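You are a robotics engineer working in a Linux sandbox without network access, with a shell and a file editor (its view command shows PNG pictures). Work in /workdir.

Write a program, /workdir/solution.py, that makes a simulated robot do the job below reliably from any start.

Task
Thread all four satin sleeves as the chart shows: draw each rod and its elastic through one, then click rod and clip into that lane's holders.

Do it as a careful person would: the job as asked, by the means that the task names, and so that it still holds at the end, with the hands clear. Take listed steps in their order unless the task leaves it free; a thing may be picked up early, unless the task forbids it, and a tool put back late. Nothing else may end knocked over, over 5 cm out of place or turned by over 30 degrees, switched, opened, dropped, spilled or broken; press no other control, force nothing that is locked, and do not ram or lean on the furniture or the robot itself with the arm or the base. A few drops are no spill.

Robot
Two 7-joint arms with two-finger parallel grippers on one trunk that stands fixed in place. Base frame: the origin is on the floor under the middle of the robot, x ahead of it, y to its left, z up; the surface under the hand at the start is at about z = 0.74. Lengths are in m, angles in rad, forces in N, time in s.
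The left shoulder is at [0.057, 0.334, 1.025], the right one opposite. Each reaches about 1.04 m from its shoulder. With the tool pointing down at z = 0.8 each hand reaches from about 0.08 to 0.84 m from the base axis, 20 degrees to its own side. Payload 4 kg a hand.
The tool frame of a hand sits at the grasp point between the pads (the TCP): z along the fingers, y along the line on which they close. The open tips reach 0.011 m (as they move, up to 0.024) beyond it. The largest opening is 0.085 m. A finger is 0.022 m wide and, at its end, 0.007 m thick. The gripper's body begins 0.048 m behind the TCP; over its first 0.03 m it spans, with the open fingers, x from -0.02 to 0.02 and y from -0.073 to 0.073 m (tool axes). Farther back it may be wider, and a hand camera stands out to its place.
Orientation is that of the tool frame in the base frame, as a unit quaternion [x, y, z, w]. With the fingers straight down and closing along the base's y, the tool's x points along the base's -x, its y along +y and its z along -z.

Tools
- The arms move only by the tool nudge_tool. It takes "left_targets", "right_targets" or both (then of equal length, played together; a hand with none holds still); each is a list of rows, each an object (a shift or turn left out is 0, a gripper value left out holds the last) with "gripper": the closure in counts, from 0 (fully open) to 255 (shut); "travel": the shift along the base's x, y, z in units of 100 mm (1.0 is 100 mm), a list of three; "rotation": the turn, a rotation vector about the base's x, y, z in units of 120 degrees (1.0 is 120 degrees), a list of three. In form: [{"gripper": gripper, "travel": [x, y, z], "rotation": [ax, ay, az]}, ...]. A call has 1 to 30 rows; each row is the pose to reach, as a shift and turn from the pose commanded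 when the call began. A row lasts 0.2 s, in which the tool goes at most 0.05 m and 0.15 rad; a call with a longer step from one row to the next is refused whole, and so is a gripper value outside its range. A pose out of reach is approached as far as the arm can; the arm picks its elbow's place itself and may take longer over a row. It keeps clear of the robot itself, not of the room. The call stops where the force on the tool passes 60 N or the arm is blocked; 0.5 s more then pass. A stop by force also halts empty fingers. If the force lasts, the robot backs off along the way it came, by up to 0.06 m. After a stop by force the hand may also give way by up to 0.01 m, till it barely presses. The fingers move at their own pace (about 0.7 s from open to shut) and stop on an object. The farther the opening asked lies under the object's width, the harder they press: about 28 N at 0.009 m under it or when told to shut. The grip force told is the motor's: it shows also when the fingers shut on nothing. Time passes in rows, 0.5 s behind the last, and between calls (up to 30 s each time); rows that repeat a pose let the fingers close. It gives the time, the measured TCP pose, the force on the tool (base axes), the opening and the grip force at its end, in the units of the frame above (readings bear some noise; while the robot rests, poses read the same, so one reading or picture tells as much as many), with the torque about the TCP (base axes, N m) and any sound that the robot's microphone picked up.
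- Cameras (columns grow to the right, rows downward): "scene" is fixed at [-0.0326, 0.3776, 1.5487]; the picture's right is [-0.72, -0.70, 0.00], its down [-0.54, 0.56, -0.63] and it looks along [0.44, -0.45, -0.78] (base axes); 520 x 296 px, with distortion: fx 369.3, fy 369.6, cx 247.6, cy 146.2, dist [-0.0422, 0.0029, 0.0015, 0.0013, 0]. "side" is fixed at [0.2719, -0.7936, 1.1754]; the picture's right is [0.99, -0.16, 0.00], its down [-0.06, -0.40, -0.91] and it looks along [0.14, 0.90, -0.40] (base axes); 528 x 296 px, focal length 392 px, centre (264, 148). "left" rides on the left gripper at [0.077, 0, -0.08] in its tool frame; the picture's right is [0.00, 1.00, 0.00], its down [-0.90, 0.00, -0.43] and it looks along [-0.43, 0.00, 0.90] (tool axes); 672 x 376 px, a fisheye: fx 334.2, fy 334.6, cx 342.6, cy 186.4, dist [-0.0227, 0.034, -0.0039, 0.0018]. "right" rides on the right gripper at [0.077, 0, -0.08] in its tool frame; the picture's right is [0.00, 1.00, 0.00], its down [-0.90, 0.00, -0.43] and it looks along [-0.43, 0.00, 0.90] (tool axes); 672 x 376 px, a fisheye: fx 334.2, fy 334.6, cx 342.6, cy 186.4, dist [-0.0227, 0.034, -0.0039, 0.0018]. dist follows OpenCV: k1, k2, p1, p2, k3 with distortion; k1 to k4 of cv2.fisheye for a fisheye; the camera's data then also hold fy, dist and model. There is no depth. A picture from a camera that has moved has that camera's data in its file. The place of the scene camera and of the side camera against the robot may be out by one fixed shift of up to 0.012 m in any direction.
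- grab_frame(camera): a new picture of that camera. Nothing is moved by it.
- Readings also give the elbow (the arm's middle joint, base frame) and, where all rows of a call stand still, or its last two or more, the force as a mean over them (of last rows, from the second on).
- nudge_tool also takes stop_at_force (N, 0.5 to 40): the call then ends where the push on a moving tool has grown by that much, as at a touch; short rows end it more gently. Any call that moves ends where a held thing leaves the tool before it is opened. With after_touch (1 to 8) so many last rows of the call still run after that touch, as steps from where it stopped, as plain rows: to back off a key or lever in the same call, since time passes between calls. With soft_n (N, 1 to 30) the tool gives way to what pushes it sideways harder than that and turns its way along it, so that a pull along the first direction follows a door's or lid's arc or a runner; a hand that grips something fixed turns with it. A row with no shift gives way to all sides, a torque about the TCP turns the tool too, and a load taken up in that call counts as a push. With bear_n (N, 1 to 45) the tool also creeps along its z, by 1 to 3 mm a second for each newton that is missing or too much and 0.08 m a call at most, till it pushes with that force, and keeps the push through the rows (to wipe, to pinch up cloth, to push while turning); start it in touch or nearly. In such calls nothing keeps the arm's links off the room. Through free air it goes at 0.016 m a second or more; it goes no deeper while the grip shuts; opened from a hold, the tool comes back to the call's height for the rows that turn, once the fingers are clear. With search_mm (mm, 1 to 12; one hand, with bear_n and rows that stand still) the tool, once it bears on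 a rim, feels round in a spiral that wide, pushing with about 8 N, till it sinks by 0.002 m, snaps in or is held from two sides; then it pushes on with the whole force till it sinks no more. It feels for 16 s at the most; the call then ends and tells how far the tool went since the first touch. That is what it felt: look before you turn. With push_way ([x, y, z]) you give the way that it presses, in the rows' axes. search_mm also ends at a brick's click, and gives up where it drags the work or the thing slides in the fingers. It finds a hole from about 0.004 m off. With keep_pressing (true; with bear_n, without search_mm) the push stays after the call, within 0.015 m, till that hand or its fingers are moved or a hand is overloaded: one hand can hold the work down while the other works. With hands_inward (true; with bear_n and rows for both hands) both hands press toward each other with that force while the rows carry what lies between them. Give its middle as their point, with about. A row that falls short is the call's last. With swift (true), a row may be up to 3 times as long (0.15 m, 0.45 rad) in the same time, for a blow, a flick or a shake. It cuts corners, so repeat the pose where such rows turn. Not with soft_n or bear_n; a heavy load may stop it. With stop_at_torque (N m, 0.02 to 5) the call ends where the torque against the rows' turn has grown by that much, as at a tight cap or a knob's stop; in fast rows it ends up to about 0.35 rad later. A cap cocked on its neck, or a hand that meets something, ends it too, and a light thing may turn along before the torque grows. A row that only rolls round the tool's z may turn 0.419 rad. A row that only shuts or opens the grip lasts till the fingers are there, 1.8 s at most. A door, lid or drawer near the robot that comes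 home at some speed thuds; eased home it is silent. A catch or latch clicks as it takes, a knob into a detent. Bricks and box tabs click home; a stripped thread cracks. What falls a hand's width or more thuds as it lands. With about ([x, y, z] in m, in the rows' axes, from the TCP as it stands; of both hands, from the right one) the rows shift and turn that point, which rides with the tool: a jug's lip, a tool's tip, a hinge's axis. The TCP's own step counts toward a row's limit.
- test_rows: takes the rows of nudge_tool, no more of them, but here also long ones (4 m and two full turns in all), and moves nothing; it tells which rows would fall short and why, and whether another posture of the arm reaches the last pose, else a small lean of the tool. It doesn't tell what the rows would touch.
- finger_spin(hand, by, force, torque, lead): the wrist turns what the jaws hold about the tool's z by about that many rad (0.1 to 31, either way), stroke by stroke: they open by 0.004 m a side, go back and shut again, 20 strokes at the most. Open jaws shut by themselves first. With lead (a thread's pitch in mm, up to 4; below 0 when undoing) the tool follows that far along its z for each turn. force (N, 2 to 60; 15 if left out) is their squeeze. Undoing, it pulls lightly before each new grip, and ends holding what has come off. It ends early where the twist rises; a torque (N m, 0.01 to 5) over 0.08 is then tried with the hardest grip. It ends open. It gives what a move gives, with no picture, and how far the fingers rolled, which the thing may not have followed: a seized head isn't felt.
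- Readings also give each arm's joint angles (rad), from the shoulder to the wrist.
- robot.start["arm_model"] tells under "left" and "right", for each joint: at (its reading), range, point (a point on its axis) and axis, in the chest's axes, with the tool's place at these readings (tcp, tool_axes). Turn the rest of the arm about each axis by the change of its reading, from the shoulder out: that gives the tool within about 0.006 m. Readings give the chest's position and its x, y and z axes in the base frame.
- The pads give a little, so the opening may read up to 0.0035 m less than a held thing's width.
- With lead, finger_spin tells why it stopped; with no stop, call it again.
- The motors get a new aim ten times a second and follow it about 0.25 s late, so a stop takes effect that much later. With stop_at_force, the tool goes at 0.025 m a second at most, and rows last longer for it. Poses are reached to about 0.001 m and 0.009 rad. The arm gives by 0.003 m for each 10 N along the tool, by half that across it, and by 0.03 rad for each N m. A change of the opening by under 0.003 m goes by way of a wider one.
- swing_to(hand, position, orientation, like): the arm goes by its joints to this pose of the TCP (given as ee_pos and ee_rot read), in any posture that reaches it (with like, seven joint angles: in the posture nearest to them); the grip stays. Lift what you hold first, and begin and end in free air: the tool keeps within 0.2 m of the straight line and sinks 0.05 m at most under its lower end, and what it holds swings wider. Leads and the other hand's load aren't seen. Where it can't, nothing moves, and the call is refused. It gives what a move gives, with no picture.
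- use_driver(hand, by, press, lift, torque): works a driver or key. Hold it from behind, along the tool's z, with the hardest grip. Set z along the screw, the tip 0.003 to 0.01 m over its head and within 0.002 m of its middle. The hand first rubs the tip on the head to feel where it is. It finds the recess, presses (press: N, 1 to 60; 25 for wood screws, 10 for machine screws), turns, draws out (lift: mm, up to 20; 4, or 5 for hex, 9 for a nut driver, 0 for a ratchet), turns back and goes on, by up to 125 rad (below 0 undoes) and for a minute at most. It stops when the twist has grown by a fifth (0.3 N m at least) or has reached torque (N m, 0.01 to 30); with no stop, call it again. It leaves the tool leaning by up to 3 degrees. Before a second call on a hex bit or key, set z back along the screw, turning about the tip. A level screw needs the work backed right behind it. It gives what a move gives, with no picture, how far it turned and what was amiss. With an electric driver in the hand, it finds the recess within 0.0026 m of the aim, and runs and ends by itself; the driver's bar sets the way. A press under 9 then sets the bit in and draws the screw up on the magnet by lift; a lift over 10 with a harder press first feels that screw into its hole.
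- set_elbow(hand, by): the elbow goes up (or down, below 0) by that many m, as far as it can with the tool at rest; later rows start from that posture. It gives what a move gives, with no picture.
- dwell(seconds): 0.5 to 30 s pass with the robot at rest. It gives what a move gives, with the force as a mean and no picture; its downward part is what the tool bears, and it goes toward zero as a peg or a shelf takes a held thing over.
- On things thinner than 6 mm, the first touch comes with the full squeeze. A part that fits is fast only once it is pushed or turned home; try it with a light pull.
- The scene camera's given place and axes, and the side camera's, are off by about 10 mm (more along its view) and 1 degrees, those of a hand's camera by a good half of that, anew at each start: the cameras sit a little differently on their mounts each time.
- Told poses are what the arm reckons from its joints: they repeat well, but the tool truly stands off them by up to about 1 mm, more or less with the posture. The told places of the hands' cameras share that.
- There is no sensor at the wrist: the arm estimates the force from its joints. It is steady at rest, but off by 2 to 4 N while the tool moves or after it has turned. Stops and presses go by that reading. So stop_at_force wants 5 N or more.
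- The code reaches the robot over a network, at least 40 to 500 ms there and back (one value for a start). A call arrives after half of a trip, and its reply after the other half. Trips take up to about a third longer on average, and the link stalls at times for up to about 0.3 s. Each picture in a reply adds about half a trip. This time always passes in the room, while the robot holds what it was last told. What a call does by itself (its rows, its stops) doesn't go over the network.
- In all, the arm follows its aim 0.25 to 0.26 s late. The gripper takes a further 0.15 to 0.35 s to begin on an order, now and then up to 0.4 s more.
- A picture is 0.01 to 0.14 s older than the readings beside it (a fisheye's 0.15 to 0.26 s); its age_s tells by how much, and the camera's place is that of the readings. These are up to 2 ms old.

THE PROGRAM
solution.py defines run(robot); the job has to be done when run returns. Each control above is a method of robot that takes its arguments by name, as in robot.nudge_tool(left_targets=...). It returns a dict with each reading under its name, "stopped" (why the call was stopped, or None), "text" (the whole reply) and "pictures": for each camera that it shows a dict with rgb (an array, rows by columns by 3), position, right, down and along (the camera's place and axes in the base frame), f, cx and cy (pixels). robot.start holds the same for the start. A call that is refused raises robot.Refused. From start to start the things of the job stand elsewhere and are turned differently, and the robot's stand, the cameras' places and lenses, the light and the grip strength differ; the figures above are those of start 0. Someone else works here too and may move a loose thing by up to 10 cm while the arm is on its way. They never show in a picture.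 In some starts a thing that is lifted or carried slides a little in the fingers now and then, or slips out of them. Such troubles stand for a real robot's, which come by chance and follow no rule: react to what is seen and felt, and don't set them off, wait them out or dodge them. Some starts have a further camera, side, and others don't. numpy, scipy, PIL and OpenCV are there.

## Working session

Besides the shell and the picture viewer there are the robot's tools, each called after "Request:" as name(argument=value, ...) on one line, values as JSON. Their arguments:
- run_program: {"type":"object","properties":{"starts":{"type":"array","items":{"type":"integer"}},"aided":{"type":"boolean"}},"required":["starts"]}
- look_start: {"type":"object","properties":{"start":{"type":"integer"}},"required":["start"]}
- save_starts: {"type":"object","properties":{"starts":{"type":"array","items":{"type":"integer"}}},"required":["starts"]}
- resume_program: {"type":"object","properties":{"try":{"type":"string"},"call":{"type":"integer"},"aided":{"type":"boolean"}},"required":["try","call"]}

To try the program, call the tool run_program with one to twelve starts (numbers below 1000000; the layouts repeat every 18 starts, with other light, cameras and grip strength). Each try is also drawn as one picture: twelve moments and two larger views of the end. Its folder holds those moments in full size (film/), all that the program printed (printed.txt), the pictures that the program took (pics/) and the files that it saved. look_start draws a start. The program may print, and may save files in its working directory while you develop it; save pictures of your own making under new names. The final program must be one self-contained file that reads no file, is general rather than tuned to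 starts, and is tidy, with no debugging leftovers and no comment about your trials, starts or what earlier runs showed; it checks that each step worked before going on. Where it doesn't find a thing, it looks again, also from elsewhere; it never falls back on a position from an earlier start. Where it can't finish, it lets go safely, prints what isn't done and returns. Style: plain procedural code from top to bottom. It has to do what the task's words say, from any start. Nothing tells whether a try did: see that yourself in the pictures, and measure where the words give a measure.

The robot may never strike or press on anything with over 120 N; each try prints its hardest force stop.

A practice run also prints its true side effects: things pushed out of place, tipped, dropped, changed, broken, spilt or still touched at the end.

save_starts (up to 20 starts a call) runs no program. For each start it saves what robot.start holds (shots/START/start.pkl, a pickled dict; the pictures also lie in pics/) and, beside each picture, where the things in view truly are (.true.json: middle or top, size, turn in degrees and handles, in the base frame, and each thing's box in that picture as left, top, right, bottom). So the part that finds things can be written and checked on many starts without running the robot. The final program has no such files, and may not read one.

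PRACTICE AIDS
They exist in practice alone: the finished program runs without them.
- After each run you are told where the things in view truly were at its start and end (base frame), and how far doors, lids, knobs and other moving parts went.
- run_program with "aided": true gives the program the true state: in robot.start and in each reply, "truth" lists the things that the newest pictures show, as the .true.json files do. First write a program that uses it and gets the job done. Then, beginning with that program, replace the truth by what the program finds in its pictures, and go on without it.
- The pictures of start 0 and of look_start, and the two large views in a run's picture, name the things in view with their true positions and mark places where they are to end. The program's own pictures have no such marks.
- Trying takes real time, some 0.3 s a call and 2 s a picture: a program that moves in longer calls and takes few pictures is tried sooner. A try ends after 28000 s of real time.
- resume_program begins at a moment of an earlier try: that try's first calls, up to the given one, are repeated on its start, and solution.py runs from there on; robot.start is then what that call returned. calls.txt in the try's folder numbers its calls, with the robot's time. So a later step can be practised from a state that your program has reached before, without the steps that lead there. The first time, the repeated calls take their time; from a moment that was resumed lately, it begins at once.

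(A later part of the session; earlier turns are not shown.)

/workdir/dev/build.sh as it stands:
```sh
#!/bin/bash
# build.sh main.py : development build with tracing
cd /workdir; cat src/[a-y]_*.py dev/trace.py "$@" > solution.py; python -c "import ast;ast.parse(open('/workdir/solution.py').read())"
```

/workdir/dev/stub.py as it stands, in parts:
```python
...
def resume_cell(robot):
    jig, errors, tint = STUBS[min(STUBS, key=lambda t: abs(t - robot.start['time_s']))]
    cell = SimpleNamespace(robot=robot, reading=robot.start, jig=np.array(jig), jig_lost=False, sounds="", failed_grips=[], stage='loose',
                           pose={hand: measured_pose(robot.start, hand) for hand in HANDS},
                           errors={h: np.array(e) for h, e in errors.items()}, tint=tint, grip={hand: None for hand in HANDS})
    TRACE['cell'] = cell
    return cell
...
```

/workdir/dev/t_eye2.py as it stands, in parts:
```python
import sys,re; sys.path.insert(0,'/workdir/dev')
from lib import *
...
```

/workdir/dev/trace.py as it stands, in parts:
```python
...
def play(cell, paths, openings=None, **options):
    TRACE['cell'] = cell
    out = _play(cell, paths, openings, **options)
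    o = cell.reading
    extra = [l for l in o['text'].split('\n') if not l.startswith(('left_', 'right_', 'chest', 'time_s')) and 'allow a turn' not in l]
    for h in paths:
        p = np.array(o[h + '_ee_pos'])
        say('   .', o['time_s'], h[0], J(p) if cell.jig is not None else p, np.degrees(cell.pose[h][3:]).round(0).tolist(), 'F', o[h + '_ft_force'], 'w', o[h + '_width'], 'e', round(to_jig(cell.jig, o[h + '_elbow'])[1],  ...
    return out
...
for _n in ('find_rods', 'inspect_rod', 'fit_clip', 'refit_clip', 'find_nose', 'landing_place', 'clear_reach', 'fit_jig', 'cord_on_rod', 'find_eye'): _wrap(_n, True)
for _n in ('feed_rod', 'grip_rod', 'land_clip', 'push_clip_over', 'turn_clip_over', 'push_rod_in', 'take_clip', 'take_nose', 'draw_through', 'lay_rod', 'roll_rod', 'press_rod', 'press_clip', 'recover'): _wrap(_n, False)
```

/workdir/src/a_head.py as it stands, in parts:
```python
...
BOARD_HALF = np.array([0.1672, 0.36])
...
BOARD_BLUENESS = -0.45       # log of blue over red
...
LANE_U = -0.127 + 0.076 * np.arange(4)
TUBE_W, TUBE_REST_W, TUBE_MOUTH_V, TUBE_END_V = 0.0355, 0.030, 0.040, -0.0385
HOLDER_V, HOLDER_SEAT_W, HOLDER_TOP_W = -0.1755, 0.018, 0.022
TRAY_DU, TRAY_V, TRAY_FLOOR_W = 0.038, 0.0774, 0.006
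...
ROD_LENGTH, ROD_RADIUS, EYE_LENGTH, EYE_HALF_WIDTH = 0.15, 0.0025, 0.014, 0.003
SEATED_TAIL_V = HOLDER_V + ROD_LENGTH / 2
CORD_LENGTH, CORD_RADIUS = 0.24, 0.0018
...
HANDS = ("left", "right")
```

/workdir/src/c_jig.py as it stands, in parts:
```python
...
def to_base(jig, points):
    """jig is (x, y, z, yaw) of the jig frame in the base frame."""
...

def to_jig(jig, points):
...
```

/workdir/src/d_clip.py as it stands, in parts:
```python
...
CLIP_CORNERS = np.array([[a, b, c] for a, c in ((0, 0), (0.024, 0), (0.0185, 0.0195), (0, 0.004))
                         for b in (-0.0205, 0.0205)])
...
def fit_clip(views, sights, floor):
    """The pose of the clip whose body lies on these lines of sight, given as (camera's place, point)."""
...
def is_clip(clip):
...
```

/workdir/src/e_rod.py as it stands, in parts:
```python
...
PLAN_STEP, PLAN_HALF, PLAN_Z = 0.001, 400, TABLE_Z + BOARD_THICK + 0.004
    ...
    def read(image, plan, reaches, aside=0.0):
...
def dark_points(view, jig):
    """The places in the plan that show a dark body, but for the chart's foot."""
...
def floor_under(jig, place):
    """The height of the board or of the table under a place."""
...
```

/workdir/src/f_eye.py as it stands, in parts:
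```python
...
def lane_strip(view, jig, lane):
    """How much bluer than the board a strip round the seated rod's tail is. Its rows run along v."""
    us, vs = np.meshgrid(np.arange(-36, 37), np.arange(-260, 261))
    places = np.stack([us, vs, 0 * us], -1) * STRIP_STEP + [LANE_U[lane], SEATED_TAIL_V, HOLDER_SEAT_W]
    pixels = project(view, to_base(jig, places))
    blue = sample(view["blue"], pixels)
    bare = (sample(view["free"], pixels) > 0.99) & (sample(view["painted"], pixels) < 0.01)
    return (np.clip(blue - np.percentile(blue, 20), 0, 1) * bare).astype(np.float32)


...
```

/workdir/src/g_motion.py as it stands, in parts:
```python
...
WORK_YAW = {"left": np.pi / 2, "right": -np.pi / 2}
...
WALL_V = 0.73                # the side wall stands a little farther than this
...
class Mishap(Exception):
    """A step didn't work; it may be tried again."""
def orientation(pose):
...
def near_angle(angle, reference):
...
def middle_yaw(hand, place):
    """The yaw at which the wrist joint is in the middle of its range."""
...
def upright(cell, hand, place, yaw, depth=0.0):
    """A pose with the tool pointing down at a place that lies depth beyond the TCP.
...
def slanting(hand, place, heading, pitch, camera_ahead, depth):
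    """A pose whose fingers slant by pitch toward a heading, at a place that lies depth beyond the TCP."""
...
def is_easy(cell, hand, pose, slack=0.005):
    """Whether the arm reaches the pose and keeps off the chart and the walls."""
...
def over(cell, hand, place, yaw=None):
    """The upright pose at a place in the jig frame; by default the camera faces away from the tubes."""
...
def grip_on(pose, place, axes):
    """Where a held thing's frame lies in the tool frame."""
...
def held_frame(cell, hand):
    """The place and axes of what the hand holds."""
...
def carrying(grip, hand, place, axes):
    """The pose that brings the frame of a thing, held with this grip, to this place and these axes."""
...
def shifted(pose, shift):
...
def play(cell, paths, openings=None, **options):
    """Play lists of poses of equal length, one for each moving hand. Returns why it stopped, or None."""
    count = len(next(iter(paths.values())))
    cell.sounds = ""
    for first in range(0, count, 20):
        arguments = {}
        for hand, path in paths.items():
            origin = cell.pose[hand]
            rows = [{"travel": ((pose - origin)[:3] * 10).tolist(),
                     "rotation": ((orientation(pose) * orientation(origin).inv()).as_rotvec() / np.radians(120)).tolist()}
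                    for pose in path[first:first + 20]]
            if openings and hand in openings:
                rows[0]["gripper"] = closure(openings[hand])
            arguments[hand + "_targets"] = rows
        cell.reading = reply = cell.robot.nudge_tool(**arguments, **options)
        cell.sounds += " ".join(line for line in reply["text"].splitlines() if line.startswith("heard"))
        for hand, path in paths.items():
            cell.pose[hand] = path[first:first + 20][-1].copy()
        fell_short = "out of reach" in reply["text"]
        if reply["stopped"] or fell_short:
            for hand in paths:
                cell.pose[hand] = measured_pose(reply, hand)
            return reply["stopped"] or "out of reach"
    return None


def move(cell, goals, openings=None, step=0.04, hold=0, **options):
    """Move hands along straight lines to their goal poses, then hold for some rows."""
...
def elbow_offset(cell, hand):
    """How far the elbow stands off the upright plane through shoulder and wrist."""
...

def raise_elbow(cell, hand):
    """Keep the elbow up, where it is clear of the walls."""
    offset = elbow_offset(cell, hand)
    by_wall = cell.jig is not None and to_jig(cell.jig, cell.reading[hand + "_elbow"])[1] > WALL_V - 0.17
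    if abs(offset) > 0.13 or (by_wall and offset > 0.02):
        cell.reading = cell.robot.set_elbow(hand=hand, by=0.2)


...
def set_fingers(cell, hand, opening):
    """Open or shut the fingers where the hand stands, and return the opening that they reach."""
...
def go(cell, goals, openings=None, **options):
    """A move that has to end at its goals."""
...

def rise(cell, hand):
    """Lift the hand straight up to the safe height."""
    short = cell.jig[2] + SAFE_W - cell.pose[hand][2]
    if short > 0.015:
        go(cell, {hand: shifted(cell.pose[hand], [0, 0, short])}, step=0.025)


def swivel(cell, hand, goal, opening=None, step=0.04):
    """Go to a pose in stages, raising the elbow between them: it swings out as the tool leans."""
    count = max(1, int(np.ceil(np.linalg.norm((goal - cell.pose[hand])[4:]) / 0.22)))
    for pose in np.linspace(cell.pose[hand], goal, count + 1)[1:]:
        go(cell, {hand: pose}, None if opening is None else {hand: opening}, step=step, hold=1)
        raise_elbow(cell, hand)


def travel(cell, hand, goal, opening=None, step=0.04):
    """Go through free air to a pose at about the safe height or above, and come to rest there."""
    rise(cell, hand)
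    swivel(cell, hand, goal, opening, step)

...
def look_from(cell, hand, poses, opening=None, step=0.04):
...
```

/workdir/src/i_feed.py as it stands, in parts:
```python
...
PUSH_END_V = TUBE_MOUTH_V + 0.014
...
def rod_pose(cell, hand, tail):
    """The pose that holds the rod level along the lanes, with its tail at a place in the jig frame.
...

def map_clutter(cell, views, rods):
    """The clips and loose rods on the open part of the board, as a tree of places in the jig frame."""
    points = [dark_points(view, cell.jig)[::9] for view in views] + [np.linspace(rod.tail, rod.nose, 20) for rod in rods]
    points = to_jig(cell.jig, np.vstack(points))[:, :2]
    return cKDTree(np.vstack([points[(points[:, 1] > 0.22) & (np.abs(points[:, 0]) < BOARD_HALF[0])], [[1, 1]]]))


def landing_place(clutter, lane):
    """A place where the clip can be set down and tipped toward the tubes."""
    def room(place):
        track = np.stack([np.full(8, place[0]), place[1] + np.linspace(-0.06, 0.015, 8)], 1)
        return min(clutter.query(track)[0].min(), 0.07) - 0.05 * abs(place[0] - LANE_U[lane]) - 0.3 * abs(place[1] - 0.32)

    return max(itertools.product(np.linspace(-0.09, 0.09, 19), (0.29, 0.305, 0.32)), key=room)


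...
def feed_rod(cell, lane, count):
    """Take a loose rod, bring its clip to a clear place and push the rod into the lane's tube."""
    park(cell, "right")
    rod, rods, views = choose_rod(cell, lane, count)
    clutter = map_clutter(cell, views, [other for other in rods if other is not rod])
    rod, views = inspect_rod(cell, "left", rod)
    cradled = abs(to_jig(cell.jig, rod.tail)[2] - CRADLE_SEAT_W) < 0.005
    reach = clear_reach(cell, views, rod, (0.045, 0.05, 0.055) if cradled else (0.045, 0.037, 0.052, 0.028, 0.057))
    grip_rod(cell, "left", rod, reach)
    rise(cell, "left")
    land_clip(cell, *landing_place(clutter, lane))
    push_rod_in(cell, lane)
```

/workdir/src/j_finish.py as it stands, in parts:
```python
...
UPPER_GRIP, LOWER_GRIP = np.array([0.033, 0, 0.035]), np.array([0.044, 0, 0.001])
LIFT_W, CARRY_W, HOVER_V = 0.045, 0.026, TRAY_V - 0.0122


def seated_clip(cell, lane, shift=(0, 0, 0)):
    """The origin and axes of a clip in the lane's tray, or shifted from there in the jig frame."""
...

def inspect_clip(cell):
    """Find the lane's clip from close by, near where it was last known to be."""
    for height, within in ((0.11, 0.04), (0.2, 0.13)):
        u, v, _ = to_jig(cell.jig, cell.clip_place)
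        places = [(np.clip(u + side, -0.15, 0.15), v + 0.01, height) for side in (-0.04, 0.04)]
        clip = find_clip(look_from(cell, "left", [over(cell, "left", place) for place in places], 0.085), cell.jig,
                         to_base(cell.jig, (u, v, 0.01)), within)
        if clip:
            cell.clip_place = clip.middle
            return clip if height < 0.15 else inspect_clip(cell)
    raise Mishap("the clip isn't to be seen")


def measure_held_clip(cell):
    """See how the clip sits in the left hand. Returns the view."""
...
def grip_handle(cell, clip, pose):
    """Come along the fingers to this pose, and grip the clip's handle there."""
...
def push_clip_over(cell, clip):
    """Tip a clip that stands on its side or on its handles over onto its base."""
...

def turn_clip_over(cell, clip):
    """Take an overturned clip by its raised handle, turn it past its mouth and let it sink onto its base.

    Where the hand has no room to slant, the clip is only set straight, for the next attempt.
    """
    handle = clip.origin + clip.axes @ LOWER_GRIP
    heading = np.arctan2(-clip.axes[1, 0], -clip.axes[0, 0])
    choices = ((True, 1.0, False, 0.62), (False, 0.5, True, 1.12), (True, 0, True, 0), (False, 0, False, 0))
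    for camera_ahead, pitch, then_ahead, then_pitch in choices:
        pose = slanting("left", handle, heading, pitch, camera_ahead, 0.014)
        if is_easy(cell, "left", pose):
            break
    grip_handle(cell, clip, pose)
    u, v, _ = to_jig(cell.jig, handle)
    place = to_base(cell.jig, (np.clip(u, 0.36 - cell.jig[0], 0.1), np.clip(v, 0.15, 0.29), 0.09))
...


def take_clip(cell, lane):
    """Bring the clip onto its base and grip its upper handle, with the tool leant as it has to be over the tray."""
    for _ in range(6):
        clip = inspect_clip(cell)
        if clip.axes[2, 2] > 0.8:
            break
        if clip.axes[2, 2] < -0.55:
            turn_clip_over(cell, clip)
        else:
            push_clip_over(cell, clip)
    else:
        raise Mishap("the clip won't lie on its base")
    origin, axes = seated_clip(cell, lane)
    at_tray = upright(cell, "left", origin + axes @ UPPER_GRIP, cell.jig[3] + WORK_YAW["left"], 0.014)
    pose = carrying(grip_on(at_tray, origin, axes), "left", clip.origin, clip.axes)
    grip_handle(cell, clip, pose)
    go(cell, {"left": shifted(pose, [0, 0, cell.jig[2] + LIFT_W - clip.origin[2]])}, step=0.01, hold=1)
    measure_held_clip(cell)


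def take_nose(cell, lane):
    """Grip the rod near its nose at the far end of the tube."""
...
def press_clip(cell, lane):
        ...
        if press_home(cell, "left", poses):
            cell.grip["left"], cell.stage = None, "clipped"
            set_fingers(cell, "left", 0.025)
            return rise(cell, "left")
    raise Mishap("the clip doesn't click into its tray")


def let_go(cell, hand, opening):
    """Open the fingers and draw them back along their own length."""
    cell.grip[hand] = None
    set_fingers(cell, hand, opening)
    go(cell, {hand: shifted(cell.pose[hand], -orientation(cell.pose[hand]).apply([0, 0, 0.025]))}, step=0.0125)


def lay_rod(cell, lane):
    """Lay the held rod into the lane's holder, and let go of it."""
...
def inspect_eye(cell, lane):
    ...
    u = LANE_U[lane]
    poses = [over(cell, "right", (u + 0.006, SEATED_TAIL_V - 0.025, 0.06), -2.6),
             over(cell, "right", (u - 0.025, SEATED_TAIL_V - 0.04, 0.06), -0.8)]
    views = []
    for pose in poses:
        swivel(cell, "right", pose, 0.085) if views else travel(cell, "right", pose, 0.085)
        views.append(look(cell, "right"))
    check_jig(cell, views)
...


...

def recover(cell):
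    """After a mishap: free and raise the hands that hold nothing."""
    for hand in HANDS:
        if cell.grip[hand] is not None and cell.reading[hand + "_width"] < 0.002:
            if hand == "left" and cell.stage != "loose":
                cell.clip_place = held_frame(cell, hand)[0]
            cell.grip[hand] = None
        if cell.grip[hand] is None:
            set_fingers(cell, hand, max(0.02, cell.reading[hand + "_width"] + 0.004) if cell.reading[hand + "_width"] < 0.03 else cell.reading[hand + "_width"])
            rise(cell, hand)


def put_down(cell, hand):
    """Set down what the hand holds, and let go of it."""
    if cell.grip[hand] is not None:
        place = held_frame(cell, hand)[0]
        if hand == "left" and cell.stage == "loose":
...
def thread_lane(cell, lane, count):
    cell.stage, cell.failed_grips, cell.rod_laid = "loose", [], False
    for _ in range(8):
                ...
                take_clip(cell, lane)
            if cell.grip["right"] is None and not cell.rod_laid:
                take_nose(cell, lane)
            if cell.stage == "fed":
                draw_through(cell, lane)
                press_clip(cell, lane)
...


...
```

```bash
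cd /workdir; ls runs | tail -1; grep '^@' runs/$(ls runs | tail -1)/log.txt | cut -c1-220
```

```text
031_start2
@ start 94.4 [0.65, 0.71, 0.04, 1.44, -0.03, 1.0, 0.95] [-84.8, 405.3, 590.9] off -0.001 ['taken']
@ lean 95.4 [0.59, 0.65, -0.0, 1.57, -0.09, 0.84, 1.0] [-90.6, 430.2, 606.8] off 0.006 ["left joints allow a turn about the tool's z of: [2.967, -4.712]"]
@ lean 96.3 [0.51, 0.61, -0.06, 1.68, -0.16, 0.71, 1.06] [-93.2, 454.1, 616.7] off 0.014 ["left joints allow a turn about the tool's z of: [2.967, -4.887]"]
@ lean 97.3 [0.42, 0.58, -0.12, 1.79, -0.26, 0.57, 1.17] [-94.1, 479.3, 625.0] off 0.023 ["left joints allow a turn about the tool's z of: [3.142, -4.887]"]
@    up 98.1 [0.42, 0.58, -0.12, 1.79, -0.26, 0.57, 1.17] [-94.1, 479.3, 625.0] off 0.023 ['left hand out of reach, approached as far as the arm can: row 1']
@ lean 99.0 [0.28, 0.57, -0.24, 1.9, -0.37, 0.44, 1.3] [-88.3, 511.1, 629.0] off 0.042 ["left joints allow a turn about the tool's z of: [3.142, -5.061]"]
@    up 99.9 [0.28, 0.57, -0.24, 1.9, -0.37, 0.44, 1.3] [-87.4, 511.3, 627.9] off 0.043 ['left hand out of reach, approached as far as the arm can: row 1']
@ lean 100.8 [0.09, 0.59, -0.43, 1.99, -0.48, 0.3, 1.44] [-73.9, 551.9, 623.9] off 0.073 ["left joints allow a turn about the tool's z of: [3.142, -5.236]"]
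@    up 102.2 [0.19, 0.57, -0.29, 2.0, -0.69, 0.35, 1.64] [-84.3, 532.2, 628.9] off 0.051 ['left hand out of reach, approached as far as the arm can: row 1']
@ lean 103.2 [-0.08, 0.64, -0.57, 2.08, -0.84, 0.2, 1.86] [-58.4, 593.7, 612.9] off 0.104 ["left joints allow a turn about the tool's z of: [3.316, -5.411]"]
@    up 105.0 [0.23, 0.56, -0.14, 2.09, -1.3, 0.42, 2.26] [-88.3, 523.2, 629.9] off 0.027 ['left hand out of reach, approached as far as the arm can: row 1']
@ lean 106.1 [0.05, 0.6, -0.3, 2.17, -1.6, 0.41, 2.62] [-67.7, 561.0, 620.8] off 0.055 ["left joints allow a turn about the tool's z of: [0.349, -5.585]"]
@    up 107.4 [0.24, 0.58, -0.04, 2.18, -1.61, 0.56, 2.6] [-81.3, 518.2, 625.8] off 0.010 ['left hand out of reach, approached as far as the arm can: row 1']
@ lean 108.4 [0.22, 0.62, 0.03, 2.24, -1.77, 0.72, 2.81] [-64.4, 518.9, 613.8] off -0.001 ["left joints allow a turn about the tool's z of: [0.175, -6.283]"]
@    up 109.2 [0.22, 0.62, 0.03, 2.24, -1.77, 0.72, 2.81] [-64.4, 518.9, 613.8] off -0.001 ['left hand out of reach, approached as far as the arm can: row 1']
@ lean 110.2 [0.16, 0.69, 0.04, 2.3, -1.85, 0.87, 2.97] [-40.0, 531.5, 598.1] off -0.002 ["left joints allow a turn about the tool's z of: [0.0, -6.283]"]
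@    up 111.0 [0.16, 0.69, 0.04, 2.3, -1.85, 0.87, 2.97] [-40.0, 531.5, 598.1] off -0.002 ['left hand out of reach, approached as far as the arm can: row 1']
@ lean 112.2 [0.21, 0.77, 0.2, 2.34, -1.88, 1.12, 3.05] [-16.5, 510.2, 572.9] off -0.039 ["left joints allow a turn about the tool's z of: [0.0, -6.283]"]
@    up 113.0 [0.21, 0.78, 0.2, 2.34, -1.88, 1.12, 3.05] [-15.4, 510.3, 573.0] off -0.039 ['left hand out of reach, approached as far as the arm can: row 1']
```

```bash
cd /workdir; python - <<'E'
import re
def sub(f, a, b):
    s = open(f).read(); assert s.count(a) == 1, (f, a, s.count(a)); open(f, 'w').write(s.replace(a, b))
def subdef(f, name, new):
    s = open(f).read(); m = re.search(r'^def %s\(.*?(?=^\n\n|\Z)' % name, s, re.S | re.M); assert m, name
    open(f, 'w').write(s[:m.start()] + new.strip('\n') + '\n' + s[m.end():])
open('dev/ed.py', 'w').write('''import re
def sub(f, a, b):
    s = open(f).read(); assert s.count(a) == 1, (f, a, s.count(a)); open(f, 'w').write(s.replace(a, b))
def subdef(f, name, new):
    s = open(f).read(); m = re.search(r'^def %s\\(.*?(?=^\\n\\n|\\Z)' % name, s, re.S | re.M); assert m, name
    new = new.strip('\\n') + '\\n' if new.strip() else ''
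    open(f, 'w').write(s[:m.start()] + new + s[m.end() + (0 if new else 2):])
A, B, C, D, E, F, G, H, I, J = ('/workdir/src/' + n + '.py' for n in 'a_head b_camera c_jig d_clip e_rod f_eye g_motion h_survey i_feed j_finish'.split())
''')
E
cp -r src src_030; python - <<'E'
import sys; sys.path.insert(0,'/workdir/dev')
from ed import *
subdef(G,'raise_elbow','''
def elbow_room(cell, hand):
    """How far the elbow may still go toward the side wall."""
    return WALL_V - 0.1 - to_jig(cell.jig, cell.reading[hand + "_elbow"])[1] if cell.jig is not None else 1.0


def raise_elbow(cell, hand):
    """Keep the elbow up, where it is clear of the walls."""
    offset = elbow_offset(cell, hand)
    if abs(offset) > 0.13 or (elbow_room(cell, hand) < 0.13 and offset > 0.04):
        cell.reading = cell.robot.set_elbow(hand=hand, by=0.2)
''')
subdef(G,'swivel','''
def swivel(cell, hand, goal, opening=None, step=0.04):
    """Go to a pose in stages, raising the elbow between them: it swings out as the tool leans."""
    share = 0
    while share < 1:
        change = goal - cell.pose[hand]
        share = min(1, np.clip(elbow_room(cell, hand), 0.04, 0.22) / (np.hypot(*change[4:]) + 1e-9))
        go(cell, {hand: cell.pose[hand] + share * change}, None if opening is None else {hand: opening}, step=step, hold=1)
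        raise_elbow(cell, hand)
        if elbow_room(cell, hand) < 0 and goal[4] < min(-0.3, cell.pose[hand][4]):
            raise Mishap("the elbow has no room")
''')
subdef(E,'find_clip','''
def find_clip(views, jig, near, within, others):
    """The clip whose dark body is nearest to a place, or None. Bodies at the other places come last."""
    spots = [dark_points(view, jig) for view in views]
    spots = [view["place"] + (points - view["place"]) * (view["place"][2] - near[2]) / (view["place"][2] - PLAN_Z)
             for view, points in zip(views, spots)]
    points = np.vstack(spots)
    costs = np.linalg.norm(points - near, axis=1)
    if len(others):
        costs += 0.08 * (cKDTree(others[:, :2]).query(points[:, :2])[0] < 0.012)
    for _ in range(3):
        if not len(points) or costs.min() > within:
            break
        sights = []
        for view, seen in zip(views, spots):
            spot = points[costs.argmin()]
            if len(seen) and np.linalg.norm(seen - spot, axis=1).min() < 0.025:
                for _ in range(5):
                    spot = seen[np.linalg.norm(seen - spot, axis=1) < 0.03].mean(0)
                sights.append((view["place"], spot))
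        clip = fit_clip(views, sights, floor_under(jig, sights[0][1]))
        if is_clip(clip) or clip.outline > 0.33:
            return clip
        costs[np.linalg.norm(points - points[costs.argmin()], axis=1) < 0.04] = np.inf
    return None
''')
sub(F,'''    return (np.clip(blue - np.percentile(blue, 20), 0, 1) * bare).astype(np.float32)''',
'''    board = max(np.percentile(blue, 20), BOARD_BLUENESS - 0.05)
    return (np.clip(blue - board, 0, 1) * bare).astype(np.float32)''')
E
python dev/t_eye2.py runs/030_start7 runs/030_start8 | cut -c1-150 | awk '{print}' | tail -32
```

```text
030_start7 [30, 31] 3 45 [0.89 0.93 0.71 0.88] true [101.1, -176.1, 18.8] off -0.6 tilt 24 
030_start7 [45, 46] 2 0 [0.97 0.83 0.83 0.94] true [25.1, -175.8, 18.8] off -0.3 tilt 0 
030_start7 [62, 63] 1 0 [0.96 0.84 0.81 0.91] true [-50.7, -176.4, 17.8] off -0.9 tilt 0 
030_start7 [83, 84] 0 0 [0.92 0.83 0.79 0.89] true [-126.9, -176.1, 17.8] off -0.6 tilt 0 
030_start8 [25, 26] 3 90 [0.87 0.84 0.84 0.96] true [100.9, -177.4, 18.0] off -1.9 tilt 90 
030_start8 [27, 28] 3 45 [0.82 0.97 0.66 0.83] true [100.8, -176.6, 19.0] off -1.1 tilt 45 
030_start8 [44, 45] 2 90 [0.87 0.85 0.84 0.97] true [24.9, -177.4, 18.0] off -1.9 tilt 90 
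030_start8 [46, 47] 2 45 [0.83 0.97 0.67 0.84] true [25.0, -176.2, 17.9] off -0.7 tilt 45 
030_start8 [67, 68] 1 45 [0.9  0.93 0.71 0.89] true [-51.1, -177.3, 18.9] off -1.8 tilt 27 
030_start8 [84, 85] 0 0 [0.96 0.83 0.82 0.91] true [-127.3, -176.9, 17.9] off -1.4 tilt 0 
```

```bash
cd /workdir; python - <<'E'
import sys; sys.path.insert(0,'/workdir/dev')
from ed import *
subdef(I,'map_clutter','''
def map_clutter(cell, rods):
    """The clips and loose rods on the open part of the board, as a tree of places in the jig frame."""
    points = to_jig(cell.jig, np.vstack([cell.other_clips] + [np.linspace(rod.tail, rod.nose, 20) for rod in rods]))[:, :2]
    return cKDTree(np.vstack([points[(points[:, 1] > 0.22) & (np.abs(points[:, 0]) < BOARD_HALF[0])], [[1, 1]]]))
''')
sub(I,'''    clutter = map_clutter(cell, views, [other for other in rods if other is not rod])
''','''    cell.other_clips = np.vstack([dark_points(view, cell.jig)[::9] for view in views])
    clutter = map_clutter(cell, [other for other in rods if other is not rod])
''')
subdef(I,'push_rod_in','''
def push_rod_on(cell, lane, stroke):
    """Take the rod in the tube by what still sticks out of the mouth, and push it on by the stroke."""
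    start, end = (upright(cell, "left", to_base(cell.jig, (LANE_U[lane], v, TUBE_REST_W)), cell.jig[3] + WORK_YAW["left"], 0.0157)
                  for v in (PUSH_END_V + stroke, PUSH_END_V))
    travel(cell, "left", shifted(start, [0, 0, 0.04]), 0.016)
    go(cell, {"left": start}, step=0.01, stop_at_force=7)
    if set_fingers(cell, "left", 0) > 0.003:
        move(cell, {"left": end}, step=0.005, stop_at_force=7)
    let_go(cell, "left", 0.016)


def push_rod_in(cell, lane):
    """Push the held rod into the tube, taking it again farther back till its nose is out at the far end."""
    u = LANE_U[lane]
    start_v = TUBE_MOUTH_V + ROD_LENGTH + 0.015
    travel(cell, "left", rod_pose(cell, "left", (u, start_v, 0.09)), step=0.025)
    go(cell, {"left": rod_pose(cell, "left", (u, start_v, TUBE_W))}, step=0.01, stop_at_force=7)
    reach = abs(cell.grip["left"].place @ cell.grip["left"].axes[:, 0])
    go(cell, {"left": rod_pose(cell, "left", (u, PUSH_END_V + reach, TUBE_W))}, step=0.005, stop_at_force=7)
    go(cell, {"left": rod_pose(cell, "left", (u, PUSH_END_V + reach, TUBE_REST_W + 0.001))})
    cell.stage = "fed"
    let_go(cell, "left", 0.013)
    if reach > 0.031:
        push_rod_on(cell, lane, reach - 0.028)
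    rise(cell, "left")
''')
subdef(J,'let_go','')
sub(G,'''def rise(cell, hand):''','''def let_go(cell, hand, opening):
    """Open the fingers and draw them back along their own length."""
    cell.grip[hand] = None
    set_fingers(cell, hand, opening)
    go(cell, {hand: shifted(cell.pose[hand], -orientation(cell.pose[hand]).apply([0, 0, 0.025]))}, step=0.0125)


def rise(cell, hand):''')
subdef(J,'inspect_clip','''
def look_at_clip(cell, height, offsets):
    """Views from beside the place where the clip was last known to be."""
    u, v, _ = to_jig(cell.jig, cell.clip_place)
    places = [(np.clip(u + aside, -0.15, 0.15), v + along, height) for aside, along in offsets]
    return look_from(cell, "left", [over(cell, "left", place) for place in places], 0.085)


def sight_clip(cell, views, within):
    """The lane's own clip in these views, or None. Its place is noted."""
    clip = find_clip(views, cell.jig, np.array([*cell.clip_place[:2], cell.jig[2] + 0.012]), within, cell.other_clips)
    if clip is None or any(np.linalg.norm(clip.origin - seated_clip(cell, lane)[0]) < 0.008 for lane in cell.clipped_lanes):
        return None
    cell.clip_place = clip.middle
    cell.other_clips = cell.other_clips[np.linalg.norm((cell.other_clips - clip.middle)[:, :2], axis=1) > 0.03]
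    return clip


def inspect_clip(cell):
    """Find the lane's clip and measure it from close by, with more views where the first leave doubt."""
    sides = ((-0.04, 0.01), (0.04, 0.01))
    views = look_at_clip(cell, 0.11, sides)
    clip = sight_clip(cell, views, 0.045)
    if clip is None and sight_clip(cell, look_at_clip(cell, 0.2, sides), 0.25):
        views = look_at_clip(cell, 0.11, sides)
        clip = sight_clip(cell, views, 0.03)
    if clip and not is_clip(clip):
        clip = sight_clip(cell, views + look_at_clip(cell, 0.11, ((0.0, -0.02), (0.0, 0.09))), 0.03)
    if clip is None:
        raise Mishap("the clip isn't to be seen")
    return clip
''')
subdef(J,'turn_clip_over','''
def turn_clip(cell, clip, handle, choices):
    """Take the clip by a handle, turn it with its mouth toward the tubes and let it sink onto the board.

    Each choice tells where the camera is and how far the fingers slant, at first and at last.
    """
    handle = clip.origin + clip.axes @ handle
    heading = np.arctan2(-clip.axes[1, 0], -clip.axes[0, 0])
    for camera_ahead, pitch, then_ahead, then_pitch in choices:
        pose = slanting("left", handle, heading, pitch, camera_ahead, 0.014)
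        if is_easy(cell, "left", pose):
            break
    grip_handle(cell, clip, pose)
    u, v, _ = to_jig(cell.jig, handle)
    place = to_base(cell.jig, (np.clip(u, 0.36 - cell.jig[0], 0.1), np.clip(v, 0.15, 0.29), 0.09))
    above = slanting("left", place, cell.jig[3] - np.pi / 2, then_pitch, then_ahead, 0.014)
    go(cell, {"left": shifted(pose, [0, 0, place[2] - handle[2]])}, step=0.015)
    swivel(cell, "left", above, step=0.015)
    origin, axes = held_frame(cell, "left")
    drop = (origin + CLIP_CORNERS @ axes.T)[:, 2].min() - cell.jig[2] - 0.001
    move(cell, {"left": shifted(above, [0, 0, -drop])}, step=0.006, stop_at_force=6)
    cell.clip_place = held_frame(cell, "left")[0]
    let_go(cell, "left", 0.035)
''')
sub(J,'''LIFT_W, CARRY_W, HOVER_V = 0.045, 0.026, TRAY_V - 0.0122
''','''LIFT_W, CARRY_W, HOVER_V = 0.045, 0.026, TRAY_V - 0.0122
SET_STRAIGHT = ((True, 0, True, 0), (False, 0, False, 0))
TURN_OVER = ((True, 1.0, False, 0.62), (False, 0.5, True, 1.12))
''')
subdef(J,'take_clip','''
def take_clip(cell, lane):
    """Bring the clip onto its base and grip its upper handle, with the tool leant as it has to be over the tray."""
    origin, axes = seated_clip(cell, lane)
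    grip = grip_on(upright(cell, "left", origin + axes @ UPPER_GRIP, cell.jig[3] + WORK_YAW["left"], 0.014), origin, axes)
    for _ in range(7):
        clip = inspect_clip(cell)
        pose = carrying(grip, "left", clip.origin, clip.axes)
        if clip.axes[2, 2] < -0.55:
            turn_clip(cell, clip, LOWER_GRIP, TURN_OVER + SET_STRAIGHT)
        elif clip.axes[2, 2] < 0.8:
            push_clip_over(cell, clip)
        elif not is_easy(cell, "left", pose, 0.03, 0.03):
            turn_clip(cell, clip, UPPER_GRIP, SET_STRAIGHT)
        else:
            grip_handle(cell, clip, pose)
            go(cell, {"left": shifted(pose, [0, 0, cell.jig[2] + LIFT_W - clip.origin[2]])}, step=0.01, hold=1)
            measure_held_clip(cell)
            return
    raise Mishap("the clip won't lie on its base")
''')
E
grep -n 'is_easy' src/*.py
```

```text
src/g_motion.py:95:def is_easy(cell, hand, pose, slack=0.005):
src/j_finish.py:97:        if is_easy(cell, "left", pose):
src/j_finish.py:123:        elif not is_easy(cell, "left", pose, 0.03, 0.03):
src/j_finish.py:231:            if abs(lean) + abs(pitch) / 2 < FLAT + 0.01 and is_easy(cell, "right", pose, 0.028):
```

```bash
cd /workdir; python - <<'E'
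import sys; sys.path.insert(0,'/workdir/dev')
from ed import *
sub(J,'''        elif not is_easy(cell, "left", pose, 0.03, 0.03):
''','''        elif attempt < 5 and not is_easy(cell, "left", pose, 0.02):
''')
sub(J,'''    for _ in range(7):
        clip = inspect_clip(cell)''','''    for attempt in range(7):
        clip = inspect_clip(cell)''')
subdef(G,'slanting','''
def slanting(cell, hand, place, heading, pitch, camera_ahead, depth):
    """A pose whose fingers slant by pitch toward a heading, at a place that lies depth beyond the TCP."""
    yaw = near_angle(heading + np.pi * camera_ahead, middle_yaw(hand, place))
    if not pitch:
        return upright(cell, hand, place, yaw, depth)
    pose = np.array([*place, yaw, pitch * np.sin(heading), -pitch * np.cos(heading)])
    return shifted(pose, -orientation(pose).apply([0, 0, depth]))
''')
sub(J,'slanting("left", handle','slanting(cell, "left", handle')
sub(J,'slanting("left", place','slanting(cell, "left", place')
sub(I,'def landing_place(clutter, lane):','def landing_place(cell, clutter, lane):')
sub(I,'np.linspace(-0.09, 0.09, 19)','np.arange(0.09, max(-0.095, 0.3 - cell.jig[0]), -0.01)')
sub(I,'landing_place(clutter, lane))','landing_place(cell, clutter, lane))')
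subdef(J,'draw_through','''
def lift_elastic(cell, lane, tail_v):
    """Raise the clip till the elastic runs almost straight from the tube, clear of the cradles."""
    free = CORD_LENGTH - 0.015 + min(tail_v - TUBE_MOUTH_V, 0)
    if free > 0.1:
        place = np.array([LANE_U[lane], max(tail_v, TUBE_MOUTH_V), TUBE_W]) + free * np.array([0, 0.6, 0.8])
        handle = to_base(cell.jig, place) + seated_clip(cell, lane)[1] @ UPPER_GRIP
        go(cell, {"left": upright(cell, "left", handle, cell.jig[3] + WORK_YAW["left"], 0.014)}, step=0.005, stop_at_force=8)


def draw_through(cell, lane):
    """Pull the rod out to its holder while the clip follows to its tray, with the elastic kept off the board."""
    u = LANE_U[lane]
    mouth = to_base(cell.jig, (u, TUBE_MOUTH_V, TUBE_W))
    tail_v = to_jig(cell.jig, held_frame(cell, "right")[0])[1]
    go(cell, {"right": rod_pose(cell, "right", (u, tail_v, TUBE_W - 0.001))}, step=0.01)
    lift_elastic(cell, lane, tail_v)
    cell.rod_drawn = True
    for along, height in ((0.06, 0.06), (0, CARRY_W)):
        origin, axes = seated_clip(cell, lane, (0, along, height - TRAY_FLOOR_W))
        taut_v = TUBE_MOUTH_V - CORD_LENGTH + np.linalg.norm(origin - mouth)
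        if along and taut_v > tail_v:
            continue
        tail_v = max(min(tail_v, taut_v + 0.012), SEATED_TAIL_V)
        go(cell, {"left": carrying(cell.grip["left"], "left", origin, axes),
                  "right": rod_pose(cell, "right", (u, tail_v, TUBE_W - 0.001))}, step=0.005, hold=1, stop_at_force=8)


def draw_back(cell, lane):
    """Pull a rod that has slipped from the right hand back into the tube by its elastic."""
    for along, height in ((0.03, 0.06), (0.235, 0.07)):
        pose = carrying(cell.grip["left"], "left", *seated_clip(cell, lane, (-0.02, along, height)))
        if move(cell, {"left": pose}, step=0.005, stop_at_force=6):
            return
    cell.rod_drawn = False
''')
sub(J,'''    poses = [over(cell, "right", (u + 0.006, SEATED_TAIL_V - 0.025, 0.06), -2.6),
             over(cell, "right", (u - 0.025, SEATED_TAIL_V - 0.04, 0.06), -0.8)]
    views = []
    for pose in poses:
''','''    views = []
    for aside, along, yaw in ((0.006, -0.025, -2.6), (-0.025, -0.04, -0.8)):
        pose = upright(cell, "right", to_base(cell.jig, (u + aside, SEATED_TAIL_V + along, HOLDER_SEAT_W)), cell.jig[3] + yaw, 0.042)
''')
subdef(J,'recover','''
def recover(cell):
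    """After a mishap: free and raise the hands that hold nothing."""
    for hand in HANDS:
        width = cell.reading[hand + "_width"]
        holds_clip = hand == "left" and cell.stage != "loose"
        if cell.grip[hand] is not None and (width < (0.008 if holds_clip else 0.0025) or hand in cell.dropped):
            if holds_clip:
                cell.clip_place = held_frame(cell, hand)[0]
            cell.grip[hand] = None
        if cell.grip[hand] is None:
            if width < 0.03:
                set_fingers(cell, hand, max(0.02, width + 0.004))
            rise(cell, hand)
    cell.dropped = set()
''')
sub(G,'''        fell_short = ''','''        cell.dropped |= {hand for hand in HANDS if f"({hand} hand): the held thing left" in reply["text"]}
        fell_short = ''')
sub(J,'''cell.grip["left"], cell.stage = None, "clipped"
''','''cell.grip["left"], cell.stage = None, "clipped"
            cell.clipped_lanes.append(lane)
''')
sub(J,'''cell.stage, cell.failed_grips, cell.rod_laid = "loose", [], False''','''cell.stage, cell.failed_grips, cell.rod_drawn, cell.rod_laid = "loose", [], False, False''')
sub(J,'''            if cell.grip["right"] is None and not cell.rod_laid:
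''','''            if cell.grip["right"] is None and not cell.rod_laid:
                if cell.rod_drawn and cell.stage == "fed":
                    draw_back(cell, lane)
''')
sub(J,'''jig_lost=False, sounds="",''','''jig_lost=False, sounds="", dropped=set(), clipped_lanes=[],''')
sub('/workdir/dev/trace.py',"'turn_clip_over', 'push_rod_in'","'turn_clip', 'push_rod_on', 'draw_back', 'push_rod_in'")
sub('/workdir/dev/trace.py',"and 'allow a turn' not in l]","and 'allow a turn' not in l and 'so far' not in l and not l.startswith('stopped')]")
sub('/workdir/dev/stub.py',"failed_grips=[],","failed_grips=[], dropped=set(), clipped_lanes=[], other_clips=np.zeros((0, 3)), rod_drawn=False, rod_laid=False,")
E
dev/build.sh
```

```text
(no output)
```

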